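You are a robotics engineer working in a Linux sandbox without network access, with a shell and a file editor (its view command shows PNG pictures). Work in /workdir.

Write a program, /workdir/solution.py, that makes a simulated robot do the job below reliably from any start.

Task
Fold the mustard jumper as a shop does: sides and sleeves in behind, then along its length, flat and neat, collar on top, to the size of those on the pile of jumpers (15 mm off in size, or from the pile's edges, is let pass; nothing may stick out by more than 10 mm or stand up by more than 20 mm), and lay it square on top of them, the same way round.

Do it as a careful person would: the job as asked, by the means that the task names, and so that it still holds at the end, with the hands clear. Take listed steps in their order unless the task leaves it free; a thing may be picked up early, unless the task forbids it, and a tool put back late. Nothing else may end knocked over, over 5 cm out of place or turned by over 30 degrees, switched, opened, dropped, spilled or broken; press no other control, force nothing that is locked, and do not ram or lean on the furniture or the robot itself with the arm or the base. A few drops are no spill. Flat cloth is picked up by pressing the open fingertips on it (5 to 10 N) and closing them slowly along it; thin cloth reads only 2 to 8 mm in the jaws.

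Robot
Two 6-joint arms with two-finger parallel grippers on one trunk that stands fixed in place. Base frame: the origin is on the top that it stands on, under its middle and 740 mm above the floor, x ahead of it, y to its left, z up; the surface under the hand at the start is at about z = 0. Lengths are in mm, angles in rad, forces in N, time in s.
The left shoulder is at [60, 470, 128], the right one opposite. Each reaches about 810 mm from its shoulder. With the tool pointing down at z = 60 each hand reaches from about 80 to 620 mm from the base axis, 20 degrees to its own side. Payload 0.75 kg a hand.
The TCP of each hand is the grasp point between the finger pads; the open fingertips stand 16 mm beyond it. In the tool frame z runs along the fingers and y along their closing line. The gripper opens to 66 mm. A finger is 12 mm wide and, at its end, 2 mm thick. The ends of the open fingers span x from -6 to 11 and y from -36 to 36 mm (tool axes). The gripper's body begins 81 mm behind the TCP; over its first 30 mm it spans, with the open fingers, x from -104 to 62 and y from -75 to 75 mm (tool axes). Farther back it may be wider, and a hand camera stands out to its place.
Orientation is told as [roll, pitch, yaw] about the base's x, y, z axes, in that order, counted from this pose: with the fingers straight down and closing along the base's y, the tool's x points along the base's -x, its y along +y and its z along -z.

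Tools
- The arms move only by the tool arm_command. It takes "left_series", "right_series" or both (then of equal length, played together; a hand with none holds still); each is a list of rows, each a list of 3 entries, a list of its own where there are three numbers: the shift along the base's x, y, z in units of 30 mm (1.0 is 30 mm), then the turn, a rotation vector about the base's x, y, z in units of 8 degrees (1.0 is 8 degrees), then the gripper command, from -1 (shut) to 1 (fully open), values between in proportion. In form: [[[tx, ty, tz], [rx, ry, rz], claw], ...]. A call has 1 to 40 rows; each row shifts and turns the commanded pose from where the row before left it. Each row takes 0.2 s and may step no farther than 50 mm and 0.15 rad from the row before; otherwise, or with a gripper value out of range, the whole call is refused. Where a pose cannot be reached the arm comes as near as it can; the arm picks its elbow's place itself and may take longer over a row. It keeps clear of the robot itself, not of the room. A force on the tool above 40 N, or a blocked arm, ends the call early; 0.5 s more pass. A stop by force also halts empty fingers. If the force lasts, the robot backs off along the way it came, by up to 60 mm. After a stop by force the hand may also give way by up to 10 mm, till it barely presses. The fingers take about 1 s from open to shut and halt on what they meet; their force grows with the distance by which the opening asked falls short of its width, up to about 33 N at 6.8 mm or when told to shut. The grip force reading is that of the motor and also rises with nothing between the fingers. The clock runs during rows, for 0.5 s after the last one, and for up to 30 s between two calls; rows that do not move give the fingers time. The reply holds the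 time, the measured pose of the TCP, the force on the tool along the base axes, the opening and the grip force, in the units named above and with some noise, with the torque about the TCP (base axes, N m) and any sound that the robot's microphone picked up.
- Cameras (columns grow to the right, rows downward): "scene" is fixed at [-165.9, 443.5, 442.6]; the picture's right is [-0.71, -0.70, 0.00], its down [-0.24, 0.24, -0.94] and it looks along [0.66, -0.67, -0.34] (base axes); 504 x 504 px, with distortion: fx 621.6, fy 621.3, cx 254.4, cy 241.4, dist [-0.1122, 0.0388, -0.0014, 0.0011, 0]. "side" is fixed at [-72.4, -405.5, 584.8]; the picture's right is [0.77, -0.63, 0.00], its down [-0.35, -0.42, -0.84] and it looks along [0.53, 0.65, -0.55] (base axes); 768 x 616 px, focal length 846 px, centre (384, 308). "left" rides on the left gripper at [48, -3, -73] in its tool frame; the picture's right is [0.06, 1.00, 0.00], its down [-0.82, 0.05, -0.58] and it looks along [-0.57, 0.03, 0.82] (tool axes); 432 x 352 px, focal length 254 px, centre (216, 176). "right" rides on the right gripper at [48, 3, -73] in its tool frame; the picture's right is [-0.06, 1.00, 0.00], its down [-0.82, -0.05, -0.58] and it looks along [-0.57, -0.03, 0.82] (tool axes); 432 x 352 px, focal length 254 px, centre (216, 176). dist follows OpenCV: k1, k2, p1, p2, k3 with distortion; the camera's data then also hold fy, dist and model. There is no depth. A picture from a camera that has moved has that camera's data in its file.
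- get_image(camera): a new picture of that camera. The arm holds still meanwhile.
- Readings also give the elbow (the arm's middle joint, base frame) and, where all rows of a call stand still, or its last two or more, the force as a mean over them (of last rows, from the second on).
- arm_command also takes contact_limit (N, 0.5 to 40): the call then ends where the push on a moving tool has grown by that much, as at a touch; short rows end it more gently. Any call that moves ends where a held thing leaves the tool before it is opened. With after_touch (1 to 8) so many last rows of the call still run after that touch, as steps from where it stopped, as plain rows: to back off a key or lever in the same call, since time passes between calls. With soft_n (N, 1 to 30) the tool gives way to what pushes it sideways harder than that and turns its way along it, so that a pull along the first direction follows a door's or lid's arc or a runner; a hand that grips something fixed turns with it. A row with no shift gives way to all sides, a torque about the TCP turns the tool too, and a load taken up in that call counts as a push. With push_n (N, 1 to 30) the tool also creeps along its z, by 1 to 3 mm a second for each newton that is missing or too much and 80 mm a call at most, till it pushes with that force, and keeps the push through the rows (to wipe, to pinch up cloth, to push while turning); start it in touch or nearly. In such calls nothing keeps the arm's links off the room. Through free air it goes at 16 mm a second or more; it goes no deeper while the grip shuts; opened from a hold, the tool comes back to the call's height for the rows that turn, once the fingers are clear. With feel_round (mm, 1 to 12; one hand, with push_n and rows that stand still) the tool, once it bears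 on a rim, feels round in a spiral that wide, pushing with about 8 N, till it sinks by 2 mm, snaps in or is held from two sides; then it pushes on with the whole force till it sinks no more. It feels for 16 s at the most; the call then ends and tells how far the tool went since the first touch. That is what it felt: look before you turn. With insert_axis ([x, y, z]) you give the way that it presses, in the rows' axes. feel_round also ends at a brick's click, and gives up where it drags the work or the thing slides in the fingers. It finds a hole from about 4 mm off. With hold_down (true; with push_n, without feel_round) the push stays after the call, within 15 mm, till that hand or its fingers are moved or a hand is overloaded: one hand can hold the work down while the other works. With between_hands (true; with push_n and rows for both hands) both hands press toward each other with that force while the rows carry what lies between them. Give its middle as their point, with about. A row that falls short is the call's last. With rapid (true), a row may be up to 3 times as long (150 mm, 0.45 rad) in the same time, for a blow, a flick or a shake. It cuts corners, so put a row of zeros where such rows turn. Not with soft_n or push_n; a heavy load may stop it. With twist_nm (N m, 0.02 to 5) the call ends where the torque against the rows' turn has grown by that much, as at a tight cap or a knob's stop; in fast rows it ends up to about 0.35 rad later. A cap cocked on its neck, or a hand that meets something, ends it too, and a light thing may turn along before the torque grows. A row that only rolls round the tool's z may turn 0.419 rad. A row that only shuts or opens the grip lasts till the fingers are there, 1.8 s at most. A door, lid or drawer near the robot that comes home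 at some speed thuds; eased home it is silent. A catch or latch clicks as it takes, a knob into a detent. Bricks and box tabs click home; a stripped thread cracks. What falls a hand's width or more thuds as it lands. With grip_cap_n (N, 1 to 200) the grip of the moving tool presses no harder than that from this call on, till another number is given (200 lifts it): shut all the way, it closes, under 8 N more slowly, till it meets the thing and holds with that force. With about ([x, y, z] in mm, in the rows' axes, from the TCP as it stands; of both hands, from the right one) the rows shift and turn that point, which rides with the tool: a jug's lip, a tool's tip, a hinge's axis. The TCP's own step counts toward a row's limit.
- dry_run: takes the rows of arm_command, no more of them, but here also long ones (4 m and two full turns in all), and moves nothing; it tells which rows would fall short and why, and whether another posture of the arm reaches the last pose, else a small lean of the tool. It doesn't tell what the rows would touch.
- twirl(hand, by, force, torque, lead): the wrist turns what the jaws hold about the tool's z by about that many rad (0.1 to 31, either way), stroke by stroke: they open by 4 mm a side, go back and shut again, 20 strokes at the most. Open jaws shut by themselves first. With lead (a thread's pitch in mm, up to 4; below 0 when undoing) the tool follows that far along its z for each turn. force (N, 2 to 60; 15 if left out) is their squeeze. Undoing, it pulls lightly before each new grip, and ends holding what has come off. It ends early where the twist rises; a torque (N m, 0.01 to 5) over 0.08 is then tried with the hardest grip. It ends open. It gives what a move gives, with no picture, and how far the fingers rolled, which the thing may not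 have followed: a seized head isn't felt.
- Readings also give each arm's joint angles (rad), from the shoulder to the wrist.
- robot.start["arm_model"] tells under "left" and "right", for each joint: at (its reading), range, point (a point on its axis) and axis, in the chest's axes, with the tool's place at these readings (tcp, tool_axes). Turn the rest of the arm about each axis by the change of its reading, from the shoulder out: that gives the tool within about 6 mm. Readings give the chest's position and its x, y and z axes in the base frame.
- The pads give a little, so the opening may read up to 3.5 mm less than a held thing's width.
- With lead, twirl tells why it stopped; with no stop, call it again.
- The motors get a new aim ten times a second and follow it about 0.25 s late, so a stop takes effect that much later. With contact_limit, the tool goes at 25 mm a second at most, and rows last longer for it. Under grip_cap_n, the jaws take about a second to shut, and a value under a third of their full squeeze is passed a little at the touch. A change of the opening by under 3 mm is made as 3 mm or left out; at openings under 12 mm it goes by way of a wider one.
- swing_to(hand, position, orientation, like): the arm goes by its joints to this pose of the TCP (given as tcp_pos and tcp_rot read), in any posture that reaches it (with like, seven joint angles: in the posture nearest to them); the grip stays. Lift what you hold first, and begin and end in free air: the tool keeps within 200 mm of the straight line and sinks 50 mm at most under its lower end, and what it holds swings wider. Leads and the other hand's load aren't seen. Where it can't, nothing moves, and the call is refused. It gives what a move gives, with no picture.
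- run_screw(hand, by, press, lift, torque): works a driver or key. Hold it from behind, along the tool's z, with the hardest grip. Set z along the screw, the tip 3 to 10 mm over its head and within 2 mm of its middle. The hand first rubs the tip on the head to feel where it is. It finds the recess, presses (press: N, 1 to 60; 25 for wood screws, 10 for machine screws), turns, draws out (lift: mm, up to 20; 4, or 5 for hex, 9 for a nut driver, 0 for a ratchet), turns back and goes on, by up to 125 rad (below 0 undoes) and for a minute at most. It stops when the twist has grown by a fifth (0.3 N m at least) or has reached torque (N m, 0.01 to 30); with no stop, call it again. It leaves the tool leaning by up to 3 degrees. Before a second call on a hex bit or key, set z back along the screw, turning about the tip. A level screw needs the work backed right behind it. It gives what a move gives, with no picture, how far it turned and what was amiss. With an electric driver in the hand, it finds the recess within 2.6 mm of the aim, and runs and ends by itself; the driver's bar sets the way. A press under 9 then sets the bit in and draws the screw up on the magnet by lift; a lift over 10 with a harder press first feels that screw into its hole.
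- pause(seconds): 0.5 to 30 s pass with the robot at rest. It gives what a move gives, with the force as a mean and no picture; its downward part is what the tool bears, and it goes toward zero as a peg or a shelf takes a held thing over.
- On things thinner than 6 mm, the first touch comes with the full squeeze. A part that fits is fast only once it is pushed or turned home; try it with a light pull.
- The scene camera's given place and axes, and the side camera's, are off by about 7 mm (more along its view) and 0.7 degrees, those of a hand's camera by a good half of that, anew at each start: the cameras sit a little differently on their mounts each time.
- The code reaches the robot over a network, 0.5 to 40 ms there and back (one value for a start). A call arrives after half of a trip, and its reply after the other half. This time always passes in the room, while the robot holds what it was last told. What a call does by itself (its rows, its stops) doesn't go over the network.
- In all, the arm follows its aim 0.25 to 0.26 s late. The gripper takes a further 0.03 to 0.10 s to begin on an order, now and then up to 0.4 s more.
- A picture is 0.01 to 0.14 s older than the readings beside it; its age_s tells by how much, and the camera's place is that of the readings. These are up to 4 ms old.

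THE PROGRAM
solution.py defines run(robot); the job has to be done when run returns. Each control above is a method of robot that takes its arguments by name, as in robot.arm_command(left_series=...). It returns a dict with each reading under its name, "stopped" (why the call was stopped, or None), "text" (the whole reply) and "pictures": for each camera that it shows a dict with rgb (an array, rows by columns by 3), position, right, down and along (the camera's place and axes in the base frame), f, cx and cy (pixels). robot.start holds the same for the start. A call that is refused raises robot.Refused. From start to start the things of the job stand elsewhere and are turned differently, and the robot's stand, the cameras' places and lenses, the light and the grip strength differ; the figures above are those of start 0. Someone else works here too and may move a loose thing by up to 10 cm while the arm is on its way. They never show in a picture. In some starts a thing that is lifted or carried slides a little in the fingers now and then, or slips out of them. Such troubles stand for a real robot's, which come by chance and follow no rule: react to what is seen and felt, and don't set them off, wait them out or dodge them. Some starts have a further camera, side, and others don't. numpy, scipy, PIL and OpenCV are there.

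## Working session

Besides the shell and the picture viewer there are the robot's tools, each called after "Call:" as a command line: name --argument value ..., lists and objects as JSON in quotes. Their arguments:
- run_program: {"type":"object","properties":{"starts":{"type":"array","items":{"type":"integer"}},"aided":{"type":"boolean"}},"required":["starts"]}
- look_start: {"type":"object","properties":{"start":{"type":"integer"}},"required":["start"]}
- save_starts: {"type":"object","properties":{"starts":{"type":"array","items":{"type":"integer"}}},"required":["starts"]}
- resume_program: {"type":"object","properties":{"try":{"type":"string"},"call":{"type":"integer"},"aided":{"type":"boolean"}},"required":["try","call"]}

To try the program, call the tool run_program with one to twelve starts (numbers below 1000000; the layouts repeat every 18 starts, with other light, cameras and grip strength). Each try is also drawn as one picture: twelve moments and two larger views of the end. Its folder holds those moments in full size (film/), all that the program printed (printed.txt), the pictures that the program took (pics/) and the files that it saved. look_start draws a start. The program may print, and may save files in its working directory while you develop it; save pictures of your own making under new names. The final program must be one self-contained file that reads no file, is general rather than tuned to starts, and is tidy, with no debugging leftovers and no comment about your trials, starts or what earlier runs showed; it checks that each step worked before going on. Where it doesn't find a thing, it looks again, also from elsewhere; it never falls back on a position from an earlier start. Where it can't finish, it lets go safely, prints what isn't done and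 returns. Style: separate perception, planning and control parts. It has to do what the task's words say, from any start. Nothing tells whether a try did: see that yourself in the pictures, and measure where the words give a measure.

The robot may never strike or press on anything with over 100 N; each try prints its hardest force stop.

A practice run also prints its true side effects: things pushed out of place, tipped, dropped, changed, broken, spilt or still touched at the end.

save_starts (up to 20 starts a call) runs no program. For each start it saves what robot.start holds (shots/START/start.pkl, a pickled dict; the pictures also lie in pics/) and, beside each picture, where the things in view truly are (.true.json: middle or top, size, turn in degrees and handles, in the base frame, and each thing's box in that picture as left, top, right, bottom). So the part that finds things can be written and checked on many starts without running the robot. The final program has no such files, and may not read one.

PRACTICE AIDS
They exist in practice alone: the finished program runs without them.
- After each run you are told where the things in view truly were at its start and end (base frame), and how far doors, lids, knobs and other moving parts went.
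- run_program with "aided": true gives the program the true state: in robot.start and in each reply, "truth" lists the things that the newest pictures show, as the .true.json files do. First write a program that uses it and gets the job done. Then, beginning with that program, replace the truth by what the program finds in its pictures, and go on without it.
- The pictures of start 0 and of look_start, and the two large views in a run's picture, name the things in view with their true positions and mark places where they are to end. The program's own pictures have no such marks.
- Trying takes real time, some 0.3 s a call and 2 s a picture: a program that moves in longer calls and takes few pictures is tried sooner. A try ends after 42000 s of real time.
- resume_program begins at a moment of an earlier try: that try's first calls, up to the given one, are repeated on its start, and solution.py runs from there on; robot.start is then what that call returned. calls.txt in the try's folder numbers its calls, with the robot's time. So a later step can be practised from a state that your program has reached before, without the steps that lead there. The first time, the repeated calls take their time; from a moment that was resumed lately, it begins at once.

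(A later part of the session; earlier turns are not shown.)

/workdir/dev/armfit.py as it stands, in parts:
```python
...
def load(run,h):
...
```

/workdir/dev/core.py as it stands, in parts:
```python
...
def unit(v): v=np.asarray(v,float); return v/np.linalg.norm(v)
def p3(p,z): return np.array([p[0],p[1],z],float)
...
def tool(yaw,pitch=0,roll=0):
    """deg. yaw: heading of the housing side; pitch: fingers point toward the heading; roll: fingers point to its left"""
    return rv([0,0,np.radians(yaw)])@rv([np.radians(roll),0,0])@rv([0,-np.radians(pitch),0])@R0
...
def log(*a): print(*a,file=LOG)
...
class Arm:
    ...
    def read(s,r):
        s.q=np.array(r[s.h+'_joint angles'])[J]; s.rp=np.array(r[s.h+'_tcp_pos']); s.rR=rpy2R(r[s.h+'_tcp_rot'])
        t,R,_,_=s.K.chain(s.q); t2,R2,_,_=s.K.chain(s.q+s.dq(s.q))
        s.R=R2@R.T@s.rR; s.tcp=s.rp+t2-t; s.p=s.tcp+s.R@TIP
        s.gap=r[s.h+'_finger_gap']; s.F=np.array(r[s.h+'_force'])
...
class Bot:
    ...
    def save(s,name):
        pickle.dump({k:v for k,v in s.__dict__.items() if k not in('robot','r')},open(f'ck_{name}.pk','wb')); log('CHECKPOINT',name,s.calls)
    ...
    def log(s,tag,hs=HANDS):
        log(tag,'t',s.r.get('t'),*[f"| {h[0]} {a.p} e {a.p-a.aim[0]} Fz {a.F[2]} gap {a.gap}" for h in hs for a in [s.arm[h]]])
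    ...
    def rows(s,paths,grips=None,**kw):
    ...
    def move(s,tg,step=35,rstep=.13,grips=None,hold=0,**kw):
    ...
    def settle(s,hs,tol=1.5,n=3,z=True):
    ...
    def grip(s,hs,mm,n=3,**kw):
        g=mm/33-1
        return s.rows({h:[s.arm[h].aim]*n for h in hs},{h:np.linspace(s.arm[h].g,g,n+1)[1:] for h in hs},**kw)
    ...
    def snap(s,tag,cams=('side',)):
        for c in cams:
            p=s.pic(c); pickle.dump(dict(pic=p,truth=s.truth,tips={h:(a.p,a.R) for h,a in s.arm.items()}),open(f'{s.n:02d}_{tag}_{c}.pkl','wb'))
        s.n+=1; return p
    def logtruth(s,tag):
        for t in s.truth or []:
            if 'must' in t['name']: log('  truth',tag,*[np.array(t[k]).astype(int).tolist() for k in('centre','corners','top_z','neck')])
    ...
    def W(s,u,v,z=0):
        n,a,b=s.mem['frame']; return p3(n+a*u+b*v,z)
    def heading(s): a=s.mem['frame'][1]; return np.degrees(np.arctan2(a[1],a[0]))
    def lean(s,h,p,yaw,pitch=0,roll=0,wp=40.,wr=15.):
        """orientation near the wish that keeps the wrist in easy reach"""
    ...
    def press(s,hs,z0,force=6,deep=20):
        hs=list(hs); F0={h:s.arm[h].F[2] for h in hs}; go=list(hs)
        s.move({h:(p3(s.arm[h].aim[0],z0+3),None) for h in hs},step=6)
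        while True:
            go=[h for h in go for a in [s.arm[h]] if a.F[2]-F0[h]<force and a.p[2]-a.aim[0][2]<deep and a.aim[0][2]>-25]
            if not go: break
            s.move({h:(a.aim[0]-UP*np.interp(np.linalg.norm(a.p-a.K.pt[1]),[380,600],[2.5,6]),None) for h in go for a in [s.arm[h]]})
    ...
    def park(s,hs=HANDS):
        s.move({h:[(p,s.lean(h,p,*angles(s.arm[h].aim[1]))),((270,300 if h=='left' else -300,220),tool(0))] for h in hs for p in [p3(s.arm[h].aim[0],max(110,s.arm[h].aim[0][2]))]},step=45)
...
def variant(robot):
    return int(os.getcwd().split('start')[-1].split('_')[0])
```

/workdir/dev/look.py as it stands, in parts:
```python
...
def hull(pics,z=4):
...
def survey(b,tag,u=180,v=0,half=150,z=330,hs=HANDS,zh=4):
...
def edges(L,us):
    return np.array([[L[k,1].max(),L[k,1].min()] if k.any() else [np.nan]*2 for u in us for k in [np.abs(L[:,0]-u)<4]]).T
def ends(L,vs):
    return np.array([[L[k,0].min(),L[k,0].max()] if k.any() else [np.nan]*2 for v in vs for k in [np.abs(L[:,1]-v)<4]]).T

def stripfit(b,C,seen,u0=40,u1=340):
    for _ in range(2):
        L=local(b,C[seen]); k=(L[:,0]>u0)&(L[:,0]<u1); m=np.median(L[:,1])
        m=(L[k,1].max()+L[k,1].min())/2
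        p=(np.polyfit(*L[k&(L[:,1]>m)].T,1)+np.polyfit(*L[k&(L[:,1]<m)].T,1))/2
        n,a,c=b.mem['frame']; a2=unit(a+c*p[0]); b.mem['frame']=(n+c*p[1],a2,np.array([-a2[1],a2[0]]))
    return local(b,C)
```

View /tmp/s.png

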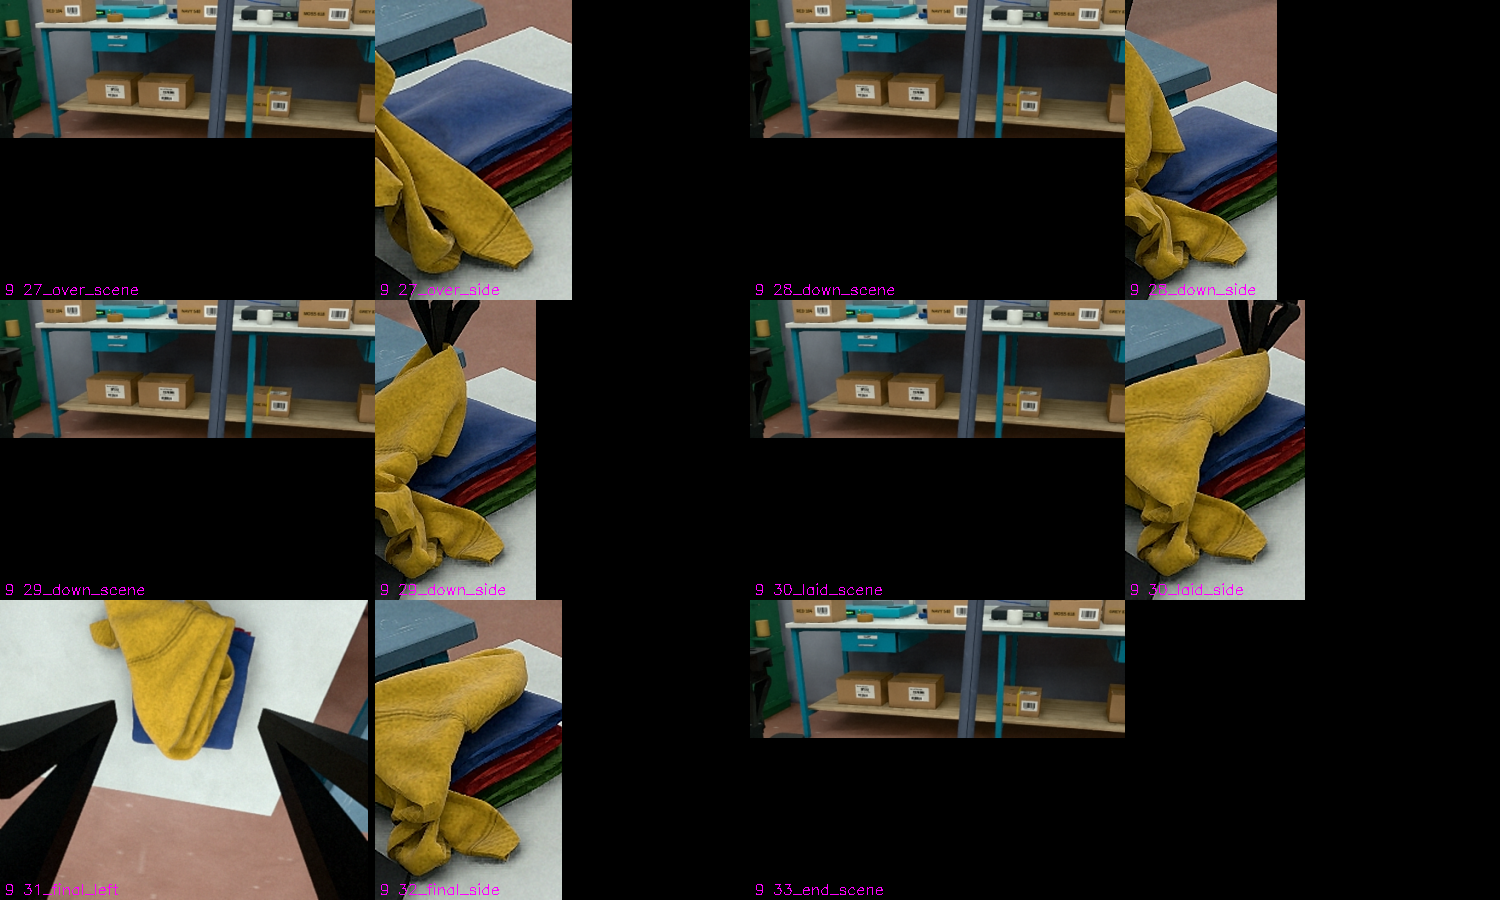

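```bash
cd /workdir; cat > dev/moves.py <<'EOF'
from look import *
def final(b,c,d,a,tag):
    h='left'; p=p3(c-d*10,300); b.move({h:(p,b.lean(h,p,a,-12))},grips={h:1},hold=1); b.snap(tag,(h,)); b.logtruth(tag); b.snap(tag)
def dirs(a): d=np.array([np.cos(np.radians(a)),np.sin(np.radians(a))]); return d,np.array([-d[1],d[0]])
def scoop(b,h,e,R,bite=30,z0=0,snap=()):
    a=b.arm[h]; y=R[:,1]*-np.sign(R[2,1]); out=unit(p3(R[:,1]*-np.sign(R[2,1]),0)); e=p3(e,z0)
    mid=lambda low,gap:low-y*(gap/2+1)
    b.move({h:[(mid(e+out*14+UP*70,66),R),(mid(e+out*14+UP*14,66),R)]},grips={h:1},step=40); b.settle([h],z=False)
    F0=a.F[2]
    for _ in range(10):
        z=(a.p+y*34)[2]; b.move({h:(a.aim[0]-UP*np.clip((z-z0)*.6,2,7),R)})
        if a.F[2]-F0>4 and z<z0+10 or (a.p+y*34)[2]<z0-4: break
    b.log('down',[h]); low=a.aim[0]+y*34+UP*1.5
    low=low-out*26; b.move({h:(mid(low,66),R)},step=6); b.log('in',[h]); b.snap('in',snap)
    gaps=np.linspace(66,22,8)[1:]; lag=np.r_[66,gaps[:-1]]
    b.rows({h:[(mid(low-out*(bite-12)*(i+1)/7+UP*min(i+1,3),g),R) for i,g in enumerate(lag)]},{h:gaps/33-1})
    b.rows({h:[(mid(low-out*(bite-12)+UP*5,22),R)]},{h:-1}); b.grip([h],0,1); b.log('shut',[h]); b.snap('shut',snap)
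EOF
cat > solution.py <<'EOF'
import sys; sys.path.insert(0,'/workdir/dev')
from moves import *
def turn(b):
    h='left'; H=b.heading(); b.park(['right']); A=b.arm[h]; p=b.W(95,0)
    b.move({h:[(p3(p,100),tool(H-150)),(p3(p,45),tool(H-150))]},grips={h:1},step=45); b.settle([h],z=False)
    b.press([h],22,4); b.log('pressed',[h]); b.snap('pressed',('scene',))
    for k in (1,2):
        b.move({h:(None,tool(H-150+90*k))},rstep=.12); b.log('turned',[h]); b.snap('turned',('scene',))
    b.move({h:(p3(p,100),None)}); C,seen=survey(b,'packet',u=90,half=130,zh=10); b.snap('end',('side',))
    L=stripfit(b,C,seen,50,140); b.mem['L']=L; log('edges',edges(L,range(20,200,20))); log('ends',ends(L,range(-60,61,20)))
def carry(b):
    h='left'; L=b.mem['L']; H=b.heading(); b.park(['right']); A=b.arm[h]; ug=np.mean(ends(L,[0]))
    e=b.W(ug,edges(L,[ug])[0,0]); scoop(b,h,e,b.lean(h,e,H,0,-38,wr=3),snap=('scene',)); p=A.aim[0]
    c=np.array([299,556.]); a=7; d,n=dirs(a)
    way=[(x,b.lean(h,x,y,0,-42)) for x,y in ((p3(p,20),H),(p3(c-n*330+d*0,20),a),(p3(c-n*190,25),a))]
    b.move({h:way},step=25); b.snap('near',('side','scene'))
    way=[(x,b.lean(h,x,a,0,-45)) for v,z in((-165,85),(-130,130),(-90,145),(-40,135),(10,120),(50,108),(70,98)) for x in [p3(c+n*v,z)]]
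    b.move({h:way[:3]},step=20); b.snap('up'); b.move({h:way[3:5]},step=20); b.snap('over'); b.move({h:way[5:]},step=20); b.snap('laid'); b.log('laid',[h])
    b.grip([h],36,1); R=A.aim[1]; b.move({h:[(A.aim[0]+p3(n,0)*45+UP*10,R),(A.aim[0]+p3(n,0)*55+UP*70,R)]},step=12)
    final(b,c,d,a,'final')
def run(robot):
    st=variant(robot); T=time.time()
    b=Bot(robot,f'/workdir/runs/011_start{st}/ck_packet.pk')
    turn(b); b.save('turned'); carry(b); b.save('laid')
    log('real',time.time()-T)
EOF
```

```text
(no output)
```

Call:
resume_program --try "011_start9" --call 135 --aided true

```text
start 9: the program ran to its end; ended at 214 s after 48 calls; force stops 2, the hardest at 40 N; side effects: none; picture: runs/014_start9/film.png
truly, at the start (base frame, mm): mustard jumper middle [317.0, 0.0, 2.0], its own corners (two of the hem, then the upper outer ends) [[418.0, 353.0, 6.0], [418.0, -353.0, 6.0], [175.0, -164.0, 1.0], [175.0, 164.0, 1.0]], the middle of its top edge [134.0, 0.0, 2.0], 100% lying open; folded blue jumper middle [299.0, 556.0, 64.0], turned 97.0 degrees; folded red jumper middle [295.0, 545.0, 38.0], turned 98.0 degrees; folded green jumper middle [302.0, 543.0, 13.0], turned 95.0 degrees
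truly, at the end (base frame, mm): mustard jumper middle [289.0, 553.0, 90.0], its own corners (two of the hem, then the upper outer ends) [[316.0, 601.0, 88.0], [265.0, 519.0, 89.0], [342.0, 538.0, 82.0], [315.0, 495.0, 83.0]], the middle of its top edge [357.0, 483.0, 67.0], 21% lying open; folded blue jumper middle [298.0, 578.0, 64.0], turned 94.0 degrees; folded red jumper middle [295.0, 545.0, 38.0], turned 98.0 degrees; folded green jumper middle [302.0, 543.0, 13.0], turned 95.0 degrees
```

```bash
cd /workdir/dev; cat ../runs/014*/log.txt | cut -c1-200; python sheet.py 014 '*' 5 1700
```

```text
pressed t 169.3 | l [230.7   3.9  15.2] e [ 0.4 -0.9 12.8] Fz 8.7 gap 65.8
turned t 172.7 | l [230.5   2.5  14.6] e [ 0.1 -2.4 12.1] Fz 9.9 gap 65.8
turned t 176.1 | l [238.7   4.9  14.5] e [ 8.3  0.1 12. ] Fz 16.4 gap 65.5
  truth packet [201, 19, 14] [[211, 127, 11], [95, 15, 17], [215, -108, 13], [325, 29, 9]] 39 [270, -48, 2]
edges [[  65.6   79.5   89.5  100.8  111.1   99.1   70.8   44.7   15.5]
 [ -69.5  -99.8 -107.6 -100.7  -85.1  -69.9  -59.   -52.2  -40.6]]
ends [[ 16.    6.7  -3.3 -14.3 -25.6 -26.3   7.1]
 [147.5 176.9 185.4 186.9 175.6 161.5 146.1]]
CHECKPOINT turned 154
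down t 194.0 | l [196.4  92.1  24.5] e [ 0.2 -6.7 10.7] Fz 18.6 gap 66.0
STOP stopped in row 4 (left hand): the force on the tool passed its limit at 40 N (the readings are from after the stop); the commanded pose is now the measured one
RESYNC t 195.2 | l [197.3  90.3  24.4] e [-5.7 16.6  9. ] Fz 0.1 gap 66.0
in t 195.2 | l [197.3  90.3  24.4] e [0. 0. 0.] Fz 0.1 gap 66.0
STOP stopped in row 3 (left hand): the force on the tool passed its limit at 40 N (the readings are from after the stop); the commanded pose is now the measured one
RESYNC t 196.3 | l [201.8  77.1  18.5] e [-2.   6.5 11.8] Fz -0.2 gap 46.8
shut t 198.8 | l [202.8  73.7  15.1] e [-0.3  0.6  8.3] Fz 4.7 gap 9.1
   TEXT left hand out of reach, approached as far as the arm can: row 1 (row 1: the arm can't take that pose from this posture; short by 8.0 mm and 0.052 rad)
RESYNC t 199.6 | l [203.4  72.1  16.1] e [-118.8 -295.3   -8.9] Fz 3.0 gap 9.1
laid t 208.3 | l [289.7 620.5  98.4] e [-0.8 -4.9  0.4] Fz -0.8 gap 8.8
  truth final [289, 553, 90] [[304, 661, 103], [187, 552, 91], [301, 438, 68], [409, 546, 81]] 121 [357, 483, 67]
CHECKPOINT laid 183
real 512.3536281585693
```

View /tmp/s.png

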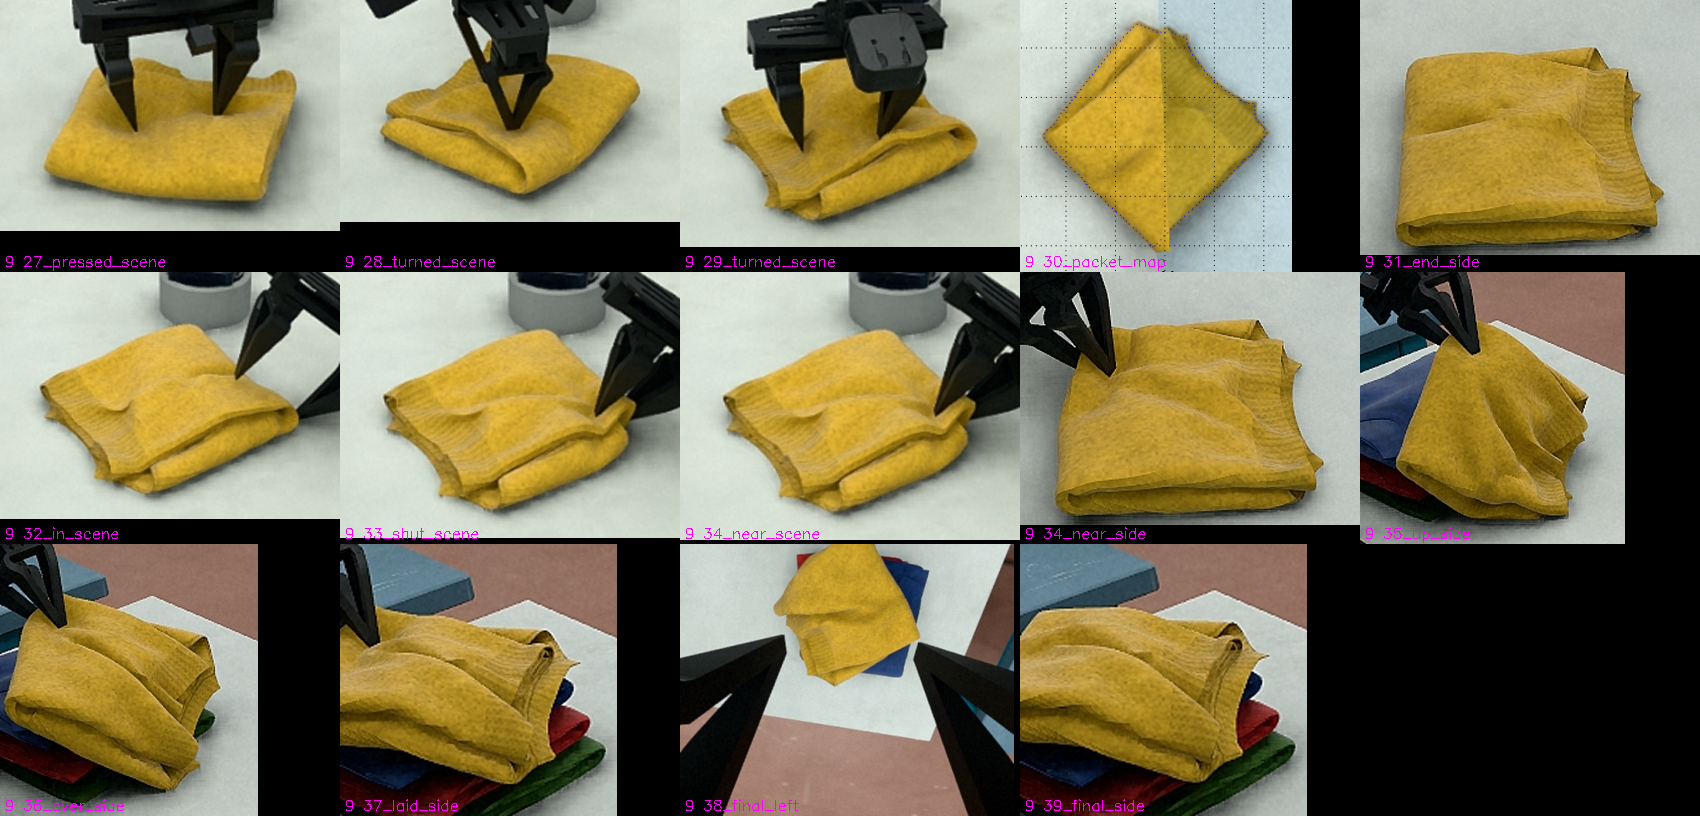

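```bash
cd /workdir; python - <<'EOF'
s=open('dev/moves.py').read()
s=s[:s.index('def scoop')]+'''
def scoop(b,h,e,R,bite=30,z0=0,snap=()):
    a=b.arm[h]; y=R[:,1]*-np.sign(R[2,1]); out=unit(p3(y,0)); e=p3(e,z0)
    mid=lambda low,gap:low-y*(gap/2+1)
    b.move({h:[(mid(e+out*12+UP*70,66),R),(mid(e+out*12+UP*12,66),R)]},grips={h:1},step=40); b.settle([h],z=False)
    F0=a.F[2]; tipz=lambda:(a.p+y*34)[2]
    for _ in range(12):
        z=tipz(); b.move({h:(a.aim[0]-UP*np.clip((z-z0)*.6,2,6),R)})
        if a.F[2]-F0>4 and z<z0+8 or tipz()<z0-4: break
    b.log('down',[h]); zt=tipz(); low=a.aim[0]+y*34+UP*2.5
    low=low-out*24; b.move({h:(mid(low,66),R)},step=6); b.log('in',[h]); log('tip',zt,tipz()); b.snap('in',snap)
    gaps=np.linspace(66,22,8)[1:]; lag=np.r_[66,gaps[:-1]]
    b.rows({h:[(mid(low-out*(bite-12)*(i+1)/7+UP*min(i+1,4),g),R) for i,g in enumerate(lag)]},{h:gaps/33-1})
    b.rows({h:[(mid(low-out*(bite-12)+UP*6,22),R)]},{h:-1}); b.grip([h],0,1); b.log('shut',[h]); b.snap('shut',snap)
def slide(b,h,p,q,y0,y1,force=4,z0=22,rstep=.12):
    b.move({h:[(p3(p,100),b.lean(h,p3(p,100),y0)),(p3(p,45),b.lean(h,p3(p,20),y0))]},grips={h:1},step=45); b.settle([h],z=False)
    b.press([h],z0,force); b.log('pressed',[h]); z=b.arm[h].aim[0][2]; n=int(max(np.linalg.norm((q-p)[:2])/15,np.radians(abs(y1-y0))/rstep))+1
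    b.move({h:[(x,b.lean(h,x,y0+(y1-y0)*t)) for t in np.linspace(0,1,n+1)[1:] for x in [p3(p+(q-p)*t,z)]]},step=20,rstep=.145); b.log('slid',[h])
    x=p3(q,100); b.move({h:(x,b.lean(h,x,y1))})
def setframe(b,c,a): d,n=dirs(a); b.mem['frame']=(c[:2]-d*90,d,n)
def look1(b,tag,zh=10,z=300):
    h='left'; p=b.W(70,0,z); b.move({h:(p,b.lean(h,p,b.heading(),-10))},grips={h:1},step=45,hold=1)
    pics=[b.pic(h)]; C,seen,col=hull(pics,zh); pickle.dump(dict(pics=pics,C=C,seen=seen,truth=b.truth),open(f'{b.n:02d}_{tag}_map.pkl','wb')); b.n+=1; b.logtruth(tag)
    return C.astype(float),seen
'''
open('dev/moves.py','w').write(s)
EOF
cat > solution.py <<'EOF'
import sys; sys.path.insert(0,'/workdir/dev')
from moves import *
c=np.array([299,556.]); a=7; d,n=dirs(a)
def bring(b):
    b.park(['right']); H=b.heading(); q=c-n*(92+70+87)
    slide(b,'left',b.W(95,0),p3(q+d*5,0),H-90,a-90); setframe(b,q,a)
    C,seen=look1(b,'beside'); b.snap('beside'); L=stripfit(b,C,seen,40,150); b.mem['L']=L; log('edges',edges(L,range(20,200,20))); log('ends',ends(L,range(-60,61,20)))
def flip(b):
    h='left'; L=b.mem['L']; H=b.heading(); A=b.arm[h]; ug=np.mean(ends(L,[0]))+5
    e=b.W(ug,edges(L,[ug])[1,0]); scoop(b,h,e,b.lean(h,e,H,0,38,wr=3),36,snap=('side',)); p=A.aim[0]
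    v0=(p[:2]-c)@n; log('v0',v0)
    way=[(x,b.lean(h,x,a,0,r)) for v,z,r in((v0+10,45,38),(v0+40,95,30),(v0+85,135,20),(v0+140,155,5),(v0+190,165,-10),(-80,185,-20),(-35,195,-28),(10,175,-35),(45,140,-42),(68,98,-45)) for x in [p3(c+n*v+d*5,z)]]
    b.move({h:way},step=48,rstep=.148); b.snap('laid'); b.log('laid',[h])
    b.grip([h],36,1); R=A.aim[1]; b.move({h:[(A.aim[0]+p3(n,0)*45+UP*10,R),(A.aim[0]+p3(n,0)*55+UP*70,R)]},step=12)
    setframe(b,c,a); look1(b,'final',90,380); b.snap('final'); log([(t['name'],t.get('middle',t.get('centre'))) for t in b.truth])
def run(robot):
    st=variant(robot); T=time.time()
    b=Bot(robot,f'/workdir/runs/011_start{st}/ck_packet.pk')
    bring(b); b.save('beside'); flip(b); b.save('laid')
    log('real',time.time()-T)
EOF
```

```text
(no output)
```

Call:
resume_program --try "011_start9" --call 135 --aided true

```text
start 9: the program ran to its end; ended at 201 s after 34 calls; force stops 0; side effects: none; picture: runs/015_start9/film.png
truly, at the start (base frame, mm): mustard jumper middle [317.0, 0.0, 2.0], its own corners (two of the hem, then the upper outer ends) [[418.0, 353.0, 6.0], [418.0, -353.0, 6.0], [175.0, -164.0, 1.0], [175.0, 164.0, 1.0]], the middle of its top edge [134.0, 0.0, 2.0], 100% lying open; folded blue jumper middle [299.0, 556.0, 64.0], turned 97.0 degrees; folded red jumper middle [295.0, 545.0, 38.0], turned 98.0 degrees; folded green jumper middle [302.0, 543.0, 13.0], turned 95.0 degrees
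truly, at the end (base frame, mm): mustard jumper middle [313.0, 566.0, 92.0], its own corners (two of the hem, then the upper outer ends) [[320.0, 625.0, 103.0], [320.0, 533.0, 82.0], [245.0, 615.0, 95.0], [315.0, 411.0, 66.0]], the middle of its top edge [231.0, 542.0, 92.0], 25% lying open; folded blue jumper middle [299.0, 556.0, 64.0], turned 97.0 degrees; folded red jumper middle [295.0, 545.0, 38.0], turned 98.0 degrees; folded green jumper middle [302.0, 543.0, 13.0], turned 95.0 degrees
```

```bash
cd /workdir/dev; cat ../runs/015*/log.txt | cut -c1-200; python sheet.py 015 '*' 4 1500
```

```text
pressed t 168.9 | l [230.9   4.4  11.2] e [ 0.5 -0.5  8.8] Fz 5.5 gap 65.8
slid t 173.9 | l [334.8 305.3   8.8] e [ 0.5 -4.2  6.3] Fz 8.1 gap 65.8
  truth beside [344, 311, 14] [[407, 396, 24], [236, 380, 13], [275, 205, 8], [420, 236, 12]] 40 [248, 297, 2]
edges [[ 91.   91.8  90.   88.6  87.9  86.8  85.3  82.8  80.2]
 [-89.7 -90.7 -90.2 -89.2 -87.5 -86.6 -85.4 -84.4 -17.1]]
ends [[ -1.4  -5.1   2.7   7.8   7.5   3.    3.3]
 [172.4 173.  176.3 177.9 179.3 181.  183.5]]
CHECKPOINT beside 149
down t 185.1 | l [349.2 238.5  21.5] e [-0.2 -0.3  8.9] Fz 8.9 gap 65.3
in t 186.6 | l [344.2 251.9  21.5] e [ -1.1 -10.5   6.4] Fz 11.8 gap 66.0
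tip 0.5876707379208916 0.5849992458986186
shut t 190.6 | l [342.5 271.   11.7] e [-1.7  2.   4.1] Fz 5.5 gap 14.0
v0 -290.41343214105433
laid t 194.6 | l [292.6 618.7 105.7] e [-3.1 -5.4  7.7] Fz 0.4 gap 12.5
  truth final [313, 566, 92] [[350, 673, 112], [220, 653, 103], [240, 447, 63], [385, 500, 97]] 134 [231, 542, 92]
[('mustard jumper', [313.0, 566.0, 92.0]), ('folded blue jumper', [299.0, 556.0, 64.0]), ('folded red jumper', [295.0, 545.0, 38.0]), ('folded green jumper', [302.0, 543.0, 13.0])]
CHECKPOINT laid 169
real 471.37075638771057
```

View /tmp/s.png

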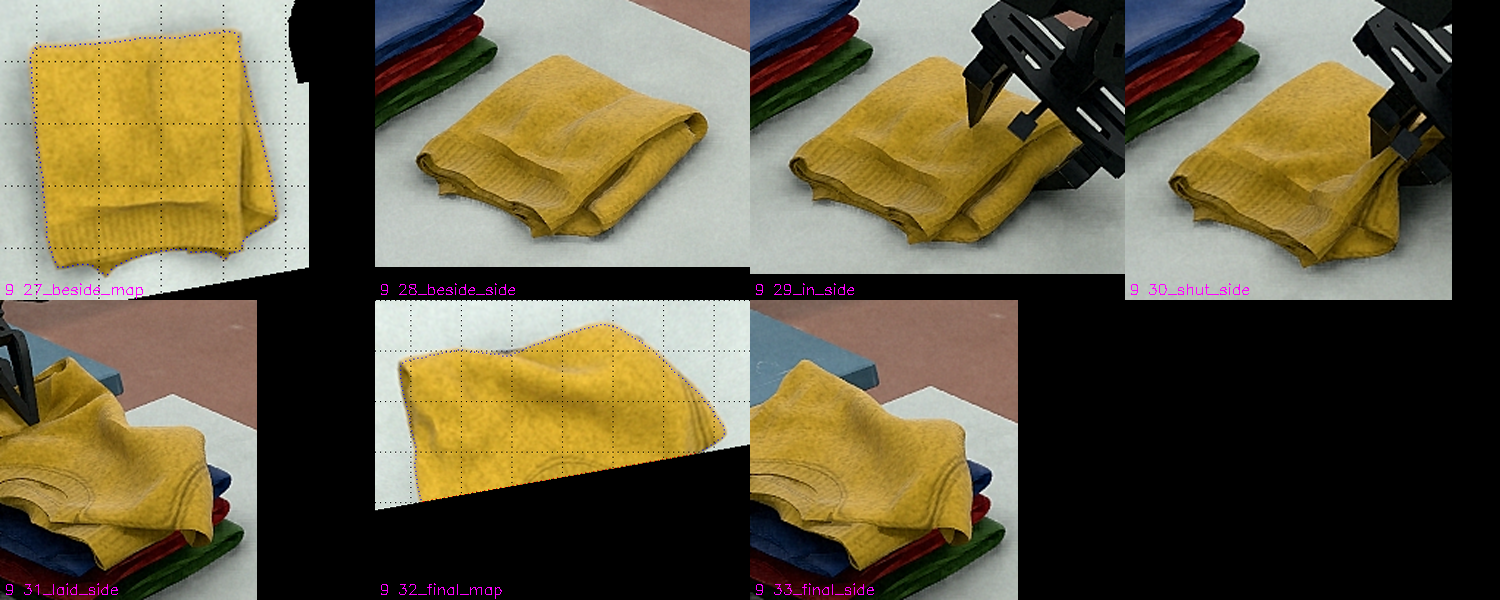

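```bash
cd /workdir; sed -i 's/h=.left.; p=b.W(70,0,z)/h="left"; p=b.W(20,0,z)/' dev/moves.py
python - <<'EOF'
s=open('dev/moves.py').read()
s=s.replace("b.move({h:[(p3(p,100),b.lean(h,p3(p,100),y0)),(p3(p,45),b.lean(h,p3(p,20),y0))]}","b.move({h:[(p3(p,z0+80),b.lean(h,p3(p,z0+80),y0)),(p3(p,z0+25),b.lean(h,p3(p,z0),y0))]}")
s=s.replace("x=p3(q,100); b.move","x=p3(q,z0+70); b.move")
s+='''
def pile(b): log([(t['name'][7:10],t.get('middle',t.get('centre')),t.get('turn_deg',t.get('yaw_deg'))) for t in b.truth if 'fold' in t['name']])
'''
open('dev/moves.py','w').write(s)
EOF
python -c "
import json,glob
for f in glob.glob('/workdir/shots/9/pics/*side*.true.json'): print(json.load(open(f))['things'][1])"
cat > solution.py <<'EOF'
import sys; sys.path.insert(0,'/workdir/dev')
from moves import *
c=np.array([298,578.]); a=4; d,n=dirs(a)
def run(robot):
    st=variant(robot); T=time.time()
    b=Bot(robot,f'/workdir/runs/014_start{st}/ck_laid.pk'); setframe(b,c,a)
    p=np.array([298,550,0.])
    slide(b,'left',p,p3(c,0),60,-10,3,100); look1(b,'a',90,350); b.snap('a'); pile(b)
    p=p3(c,0)
    slide(b,'left',p,p,60,-60,7,100); look1(b,'b',90,350); b.snap('b'); pile(b)
    log('real',time.time()-T)
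EOF
```

```text
{'name': 'folded blue jumper', 'centre': [299.0, 556.0, 64.0], 'size': [184.0, 183.0, 26.0], 'yaw': 97.0, 'tilt': 0, 'foot_top_z': [51.0, 77.0], 'box': [0, 206, 158, 306]}
```

Call:
resume_program --try "014_start9" --call 183 --aided true

```text
start 9: the program ran to its end; ended at 248 s after 31 calls; force stops 2, the hardest at 40 N; side effects: none; picture: runs/016_start9/film.png
truly, at the start (base frame, mm): mustard jumper middle [317.0, 0.0, 2.0], its own corners (two of the hem, then the upper outer ends) [[418.0, 353.0, 6.0], [418.0, -353.0, 6.0], [175.0, -164.0, 1.0], [175.0, 164.0, 1.0]], the middle of its top edge [134.0, 0.0, 2.0], 100% lying open; folded blue jumper middle [299.0, 556.0, 64.0], turned 97.0 degrees; folded red jumper middle [295.0, 545.0, 38.0], turned 98.0 degrees; folded green jumper middle [302.0, 543.0, 13.0], turned 95.0 degrees
truly, at the end (base frame, mm): mustard jumper middle [309.0, 585.0, 92.0], its own corners (two of the hem, then the upper outer ends) [[358.0, 563.0, 89.0], [269.0, 605.0, 90.0], [300.0, 528.0, 82.0], [249.0, 559.0, 86.0]], the middle of its top edge [243.0, 508.0, 78.0], 21% lying open; folded blue jumper middle [299.0, 579.0, 64.0], turned 94.0 degrees; folded red jumper middle [296.0, 545.0, 38.0], turned 98.0 degrees; folded green jumper middle [302.0, 543.0, 13.0], turned 95.0 degrees
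```

```bash
cd /workdir/dev; cat ../runs/016*/log.txt | cut -c1-200; Z=90 python sheet.py 016 '*' 4 1500
```

```text
pressed t 224.6 | l [299.7 549.5  86.6] e [ 1.7 -0.5  6.1] Fz 9.6 gap 65.8
slid t 227.3 | l [296.1 574.7  84.6] e [-1.9 -3.3  4.1] Fz 10.3 gap 65.0
  truth a [297, 584, 91] [[376, 653, 103], [223, 648, 93], [214, 486, 80], [387, 501, 81]] 124 [302, 481, 76]
[('blu', [299.0, 579.0, 64.0], None), ('red', [295.0, 545.0, 38.0], None), ('gre', [302.0, 543.0, 13.0], None)]
pressed t 240.0 | l [299.  577.7  90.6] e [ 1.  -0.3  7.6] Fz 11.5 gap 65.8
slid t 244.2 | l [298.2 579.   86.5] e [0.2 1.  3.5] Fz 3.7 gap 65.8
  truth b [309, 585, 92] [[285, 668, 100], [182, 571, 78], [324, 465, 83], [409, 580, 91]] 128 [243, 508, 78]
[('blu', [299.0, 579.0, 64.0], None), ('red', [296.0, 545.0, 38.0], None), ('gre', [302.0, 543.0, 13.0], None)]
real 396.9528079032898
```

View /tmp/s.png

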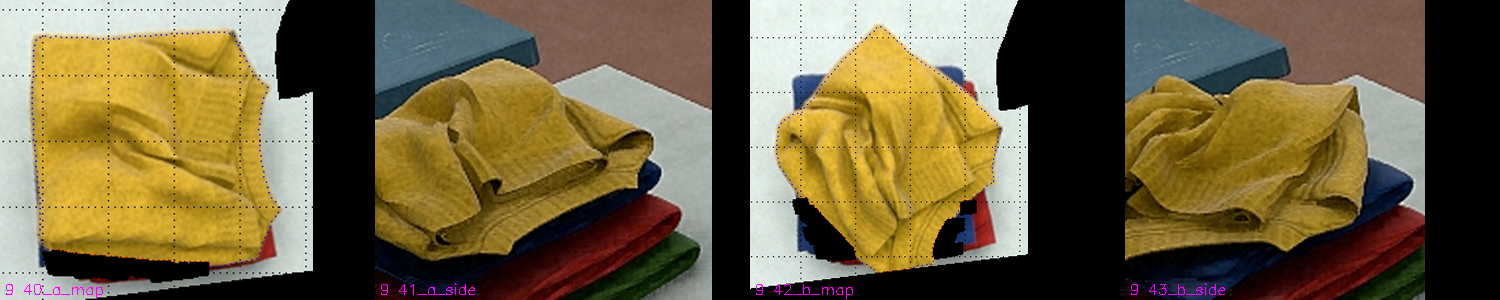

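```bash
cd /workdir; ls runs | tail -5; cat dev/moves.py | head -50
```

```text
012_start9
013_start9
014_start9
015_start9
016_start9
from look import *
def final(b,c,d,a,tag):
    h='left'; p=p3(c-d*10,300); b.move({h:(p,b.lean(h,p,a,-12))},grips={h:1},hold=1); b.snap(tag,(h,)); b.logtruth(tag); b.snap(tag)
def dirs(a): d=np.array([np.cos(np.radians(a)),np.sin(np.radians(a))]); return d,np.array([-d[1],d[0]])

def scoop(b,h,e,R,bite=30,z0=0,snap=()):
    a=b.arm[h]; y=R[:,1]*-np.sign(R[2,1]); out=unit(p3(y,0)); e=p3(e,z0)
    mid=lambda low,gap:low-y*(gap/2+1)
    b.move({h:[(mid(e+out*12+UP*70,66),R),(mid(e+out*12+UP*12,66),R)]},grips={h:1},step=40); b.settle([h],z=False)
    F0=a.F[2]; tipz=lambda:(a.p+y*34)[2]
    for _ in range(12):
        z=tipz(); b.move({h:(a.aim[0]-UP*np.clip((z-z0)*.6,2,6),R)})
        if a.F[2]-F0>4 and z<z0+8 or tipz()<z0-4: break
    b.log('down',[h]); zt=tipz(); low=a.aim[0]+y*34+UP*2.5
    low=low-out*24; b.move({h:(mid(low,66),R)},step=6); b.log('in',[h]); log('tip',zt,tipz()); b.snap('in',snap)
    gaps=np.linspace(66,22,8)[1:]; lag=np.r_[66,gaps[:-1]]
    b.rows({h:[(mid(low-out*(bite-12)*(i+1)/7+UP*min(i+1,4),g),R) for i,g in enumerate(lag)]},{h:gaps/33-1})
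    b.rows({h:[(mid(low-out*(bite-12)+UP*6,22),R)]},{h:-1}); b.grip([h],0,1); b.log('shut',[h]); b.snap('shut',snap)
def slide(b,h,p,q,y0,y1,force=4,z0=22,rstep=.12):
    b.move({h:[(p3(p,z0+80),b.lean(h,p3(p,z0+80),y0)),(p3(p,z0+25),b.lean(h,p3(p,z0),y0))]},grips={h:1},step=45); b.settle([h],z=False)
    b.press([h],z0,force); b.log('pressed',[h]); z=b.arm[h].aim[0][2]; n=int(max(np.linalg.norm((q-p)[:2])/15,np.radians(abs(y1-y0))/rstep))+1
    b.move({h:[(x,b.lean(h,x,y0+(y1-y0)*t)) for t in np.linspace(0,1,n+1)[1:] for x in [p3(p+(q-p)*t,z)]]},step=20,rstep=.145); b.log('slid',[h])
    x=p3(q,z0+70); b.move({h:(x,b.lean(h,x,y1))})
def setframe(b,c,a): d,n=dirs(a); b.mem['frame']=(c[:2]-d*90,d,n)
def look1(b,tag,zh=10,z=300):
    h="left"; p=b.W(20,0,z); b.move({h:(p,b.lean(h,p,b.heading(),-10))},grips={h:1},step=45,hold=1)
    pics=[b.pic(h)]; C,seen,col=hull(pics,zh); pickle.dump(dict(pics=pics,C=C,seen=seen,truth=b.truth),open(f'{b.n:02d}_{tag}_map.pkl','wb')); b.n+=1; b.logtruth(tag)
    return C.astype(float),seen

def pile(b): log([(t['name'][7:10],t.get('middle',t.get('centre')),t.get('turn_deg',t.get('yaw_deg'))) for t in b.truth if 'fold' in t['name']])
```

```bash
cd /workdir; python - <<'EOF'
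import json,glob,pickle
for s in range(18):
    T={t['name']:t for f in glob.glob(f'shots/{s}/pics/*.true.json') for t in json.load(open(f))['things']}
    d=pickle.load(open(f'shots/{s}/start.pkl','rb'))
    m=T.get('mustard jumper'); c=m['own_corners']
    import numpy as np
    ang=np.degrees(np.arctan2(c[1][0]-c[0][0],c[0][1]-c[1][1]))
    print(s,'neck',m['neck'][:2],round(ang),'|',*[(T[k]['centre'][:2],T[k]['yaw']-90) for k in T if 'fold' in k], [k for k in T if 'jumper' not in k], list(d['pictures']))
EOF
python - <<'EOF'
import cv2,numpy as np
a=cv2.imread('/workdir/runs/016_start9/film.png'); print(a.shape); cv2.imwrite('/tmp/s.png',cv2.resize(a,None,fx=.7,fy=.7,interpolation=cv2.INTER_AREA))
EOF
```

```text
0 neck [184.0, 0.0] 0 | [] ['scene', 'right', 'left', 'side']
1 neck [184.0, 0.0] 0 | ([392.0, 544.0], 18.0) ([389.0, 531.0], 19.0) [] ['scene', 'right', 'left', 'side']
2 neck [94.0, -67.0] 1 | [] ['scene', 'right', 'left', 'side']
3 neck [184.0, 0.0] 0 | ([469.0, 526.0], -1.0) [] ['scene', 'right', 'left', 'side']
4 neck [201.0, 13.0] -7 | ([428.0, 580.0], -27.0) ([427.0, 583.0], -26.0) ([429.0, 575.0], -29.0) [] ['scene', 'right', 'left', 'side']
5 neck [234.0, -150.0] 2 | ([425.0, 427.0], 10.0) ([422.0, 413.0], 11.0) ([429.0, 411.0], 8.0) [] ['scene', 'right', 'left', 'side']
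6 neck [184.0, -50.0] 0 | ([336.0, 478.0], 21.0) ([333.0, 465.0], 22.0) ([340.0, 462.0], 20.0) [] ['scene', 'right', 'left', 'side']
7 neck [223.0, -63.0] -1 | ([449.0, 564.0], 17.0) ([446.0, 550.0], 18.0) ([453.0, 546.0], 15.0) [] ['scene', 'right', 'left', 'side']
8 neck [123.0, -82.0] 6 | ([333.0, 529.0], -9.0) ([325.0, 530.0], -8.0) [] ['scene', 'right', 'left', 'side']
9 neck [134.0, 0.0] 0 | ([299.0, 556.0], 7.0) ([295.0, 545.0], 8.0) ([302.0, 543.0], 5.0) [] ['scene', 'right', 'left', 'side']
10 neck [194.0, -36.0] -3 | ([329.0, 533.0], -16.0) ([324.0, 535.0], -15.0) ([329.0, 528.0], -17.0) [] ['scene', 'right', 'left', 'side']
11 neck [219.0, -6.0] 0 | ([433.0, 571.0], 17.0) [] ['scene', 'right', 'left', 'side']
12 neck [84.0, 50.0] 0 | ([301.0, 605.0], 20.0) ([298.0, 593.0], 21.0) ([306.0, 589.0], 18.0) [] ['scene', 'right', 'left', 'side']
13 neck [159.0, -93.0] 9 | ([373.0, 550.0], 17.0) ([370.0, 536.0], 18.0) ([377.0, 532.0], 15.0) [] ['scene', 'right', 'left', 'side']
14 neck [162.0, -136.0] -11 | ([394.0, 413.0], 5.0) ([390.0, 405.0], 6.0) [] ['scene', 'right', 'left', 'side']
15 neck [137.0, -60.0] 1 | [] ['scene', 'right', 'left', 'side']
16 neck [258.0, 7.0] 1 | ([456.0, 601.0], -24.0) ([454.0, 603.0], -23.0) [] ['scene', 'right', 'left', 'side']
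17 neck [209.0, -1.0] -2 | [] ['scene', 'right', 'left', 'side']
(1000, 1280, 3)
```

View /tmp/s.png

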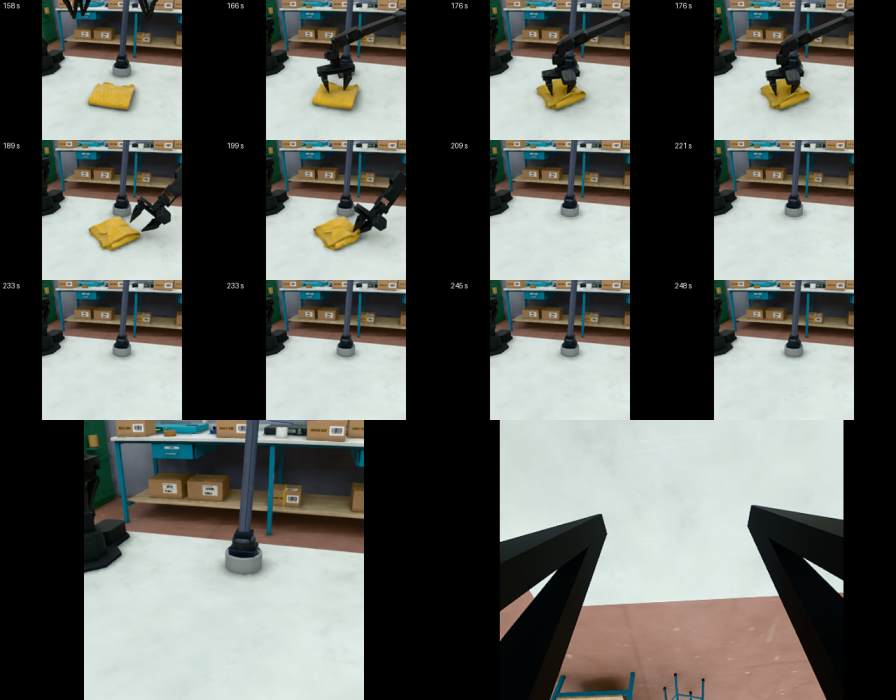

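```bash
cd /workdir; python - <<'EOF'
s=open('dev/moves.py').read()
s=s[:s.index('def pile(b)')]+'''
def pile(b):
    T={t['name'].split()[1]:t for t in b.truth if 'fold' in t['name']}
    log('pile',*[(k[0],t['centre'],t['yaw']-90) for k,t in T.items()]); return {k:(np.array(t['centre'][:2]),t['yaw']-90) for k,t in T.items()}
def glide(b,h,P,Y,force=4,z0=22):
    p=P[0]; b.move({h:[(p3(p,z0+80),b.lean(h,p3(p,z0+80),Y[0])),(p3(p,z0+25),b.lean(h,p3(p,z0),Y[0]))]},grips={h:1},step=45); b.settle([h],z=False)
    b.press([h],z0,force); b.log('pressed',[h]); z=b.arm[h].aim[0][2]
    b.move({h:[(x,b.lean(h,x,y)) for p,y in zip(P[1:],Y[1:]) for x in [p3(p,z)]]},step=30,rstep=.145); b.log('slid',[h])
    x=p3(P[-1],z0+70); b.move({h:(x,b.lean(h,x,Y[-1]))})
def push(b,h,C,Y,side,pitch=28,z=13):
    """C,Y: centres and yaws; side: +1 from the left face, -1 from the right"""
    pose=lambda c,y,back,z:(p3(c+dirs(y)[1]*side*(92+3+back),z),tool(y-90,side*pitch))
    b.move({h:[pose(C[0],Y[0],40,150),pose(C[0],Y[0],18,z+6)]},grips={h:1},step=45); b.move({h:pose(C[0],Y[0],14,z)}); b.settle([h]); b.log('ready',[h])
    b.move({h:[pose(c,y,0,z) for c,y in zip(C,Y)]},step=14); b.log('pushed',[h])
    b.move({h:[pose(C[-1],Y[-1],20,z+5),pose(C[-1],Y[-1],45,160)]},step=30)
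def lookat(b,c,a,tag,z=330):
    h='left'; p=p3(c-dirs(a)[0]*70,z); b.move({h:(p,b.lean(h,p,a,-10))},grips={h:1},step=45,hold=1); b.snap(tag,(h,)); b.logtruth(tag); return pile(b)
'''
open('dev/moves.py','w').write(s)
EOF
cat > solution.py <<'EOF'
import sys; sys.path.insert(0,'/workdir/dev')
from moves import *
def run(robot):
    st=variant(robot); T=time.time()
    b=Bot(robot,f'/workdir/runs/011_start{st}/ck_packet.pk'); b.park(['left']); H=b.heading()
    p=b.W(95,0)[:2]; q=np.array([230,-60.]); t=np.linspace(0,1,36)
    P=p+(q-p)*t[:,None]+55*np.stack([1-np.cos(4*np.pi*t),-np.sin(4*np.pi*t)],1)
    glide(b,'right',P,H+150-185*t); b.park(['right']); setframe(b,q,0)
    C,seen=survey(b,'turned',u=90,half=130,zh=10); b.snap('turned'); b.park(['right'])
    c=np.array([299,556.]); a=7
    glide(b,'left',np.linspace(c,c+[0,-50],6),[a]*6,12,77); S=lookat(b,c,a,'slid')
    c,a=S['green']; t=np.linspace(0,1,12)
    push(b,'left',c+(np.array([315,215])-c)*t[:,None],a*(1-t),1); S=lookat(b,np.array([315,215]),0,'pushed'); b.snap('pushed')
    b.mem['pile']=S; b.save('ready')
    log('real',time.time()-T)
EOF
```

```text
(no output)
```

Call:
resume_program --try "011_start9" --call 135 --aided true

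```text
start 9: the program ran to its end; ended at 219 s after 40 calls; force stops 0; side effects: fj pile was pushed out of place; picture: runs/017_start9/film.png
truly, at the start (base frame, mm): mustard jumper middle [317.0, 0.0, 2.0], its own corners (two of the hem, then the upper outer ends) [[418.0, 353.0, 6.0], [418.0, -353.0, 6.0], [175.0, -164.0, 1.0], [175.0, 164.0, 1.0]], the middle of its top edge [134.0, 0.0, 2.0], 100% lying open; folded blue jumper middle [299.0, 556.0, 64.0], turned 97.0 degrees; folded red jumper middle [295.0, 545.0, 38.0], turned 98.0 degrees; folded green jumper middle [302.0, 543.0, 13.0], turned 95.0 degrees
truly, at the end (base frame, mm): mustard jumper middle [194.0, -74.0, 14.0], its own corners (two of the hem, then the upper outer ends) [[145.0, -52.0, 11.0], [226.0, -101.0, 12.0], [205.0, -9.0, 5.0], [235.0, -46.0, 6.0]], the middle of its top edge [258.0, -2.0, 2.0], 22% lying open; folded blue jumper middle [313.0, 224.0, 64.0], turned 94.0 degrees; folded red jumper middle [309.0, 216.0, 38.0], turned 95.0 degrees; folded green jumper middle [314.0, 216.0, 13.0], turned 93.0 degrees
```

```bash
cd /workdir/dev; cat ../runs/017*/log.txt | cut -c1-200; FULL=1 python sheet.py 017 '*' 5 1800
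```

```text
pressed t 168.9 | r [231.7   6.9  15.2] e [1.3 2.1 8.9] Fz 7.1 gap 65.8
slid t 176.6 | r [233.  -52.3  13.9] e [3.  7.7 7.6] Fz 11.9 gap 65.0
  truth turned [194, -74, 14] [[178, 50, 6], [86, -65, 10], [202, -180, 15], [322, -58, 10]] 38 [258, -2, 2]
pressed t 198.8 | l [299.2 558.1  70.1] e [ 0.2  2.1 12.6] Fz 14.8 gap 65.8
slid t 200.3 | l [302.5 514.8  69.3] e [ 3.5  8.8 11.8] Fz 15.8 gap 66.0
  truth slid [194, -74, 14] [[178, 50, 6], [86, -65, 10], [202, -180, 15], [322, -58, 10]] 38 [258, -2, 2]
pile ('b', [298.0, 510.0, 64.0], 7.0) ('r', [295.0, 498.0, 38.0], 8.0) ('g', [301.0, 497.0, 13.0], 6.0)
ready t 208.5 | l [289.7 605.9  12.7] e [ 0.1  0.5 -0.3] Fz 2.0 gap 66.0
pushed t 213.7 | l [310.7 313.    9.2] e [-4.3  3.  -3.8] Fz 1.3 gap 66.0
  truth pushed [194, -74, 14] [[178, 50, 6], [86, -65, 10], [202, -180, 15], [322, -58, 10]] 38 [258, -2, 2]
pile ('b', [313.0, 224.0, 64.0], 4.0) ('r', [309.0, 216.0, 38.0], 5.0) ('g', [314.0, 216.0, 13.0], 3.0)
CHECKPOINT ready 175
real 259.56704330444336
```

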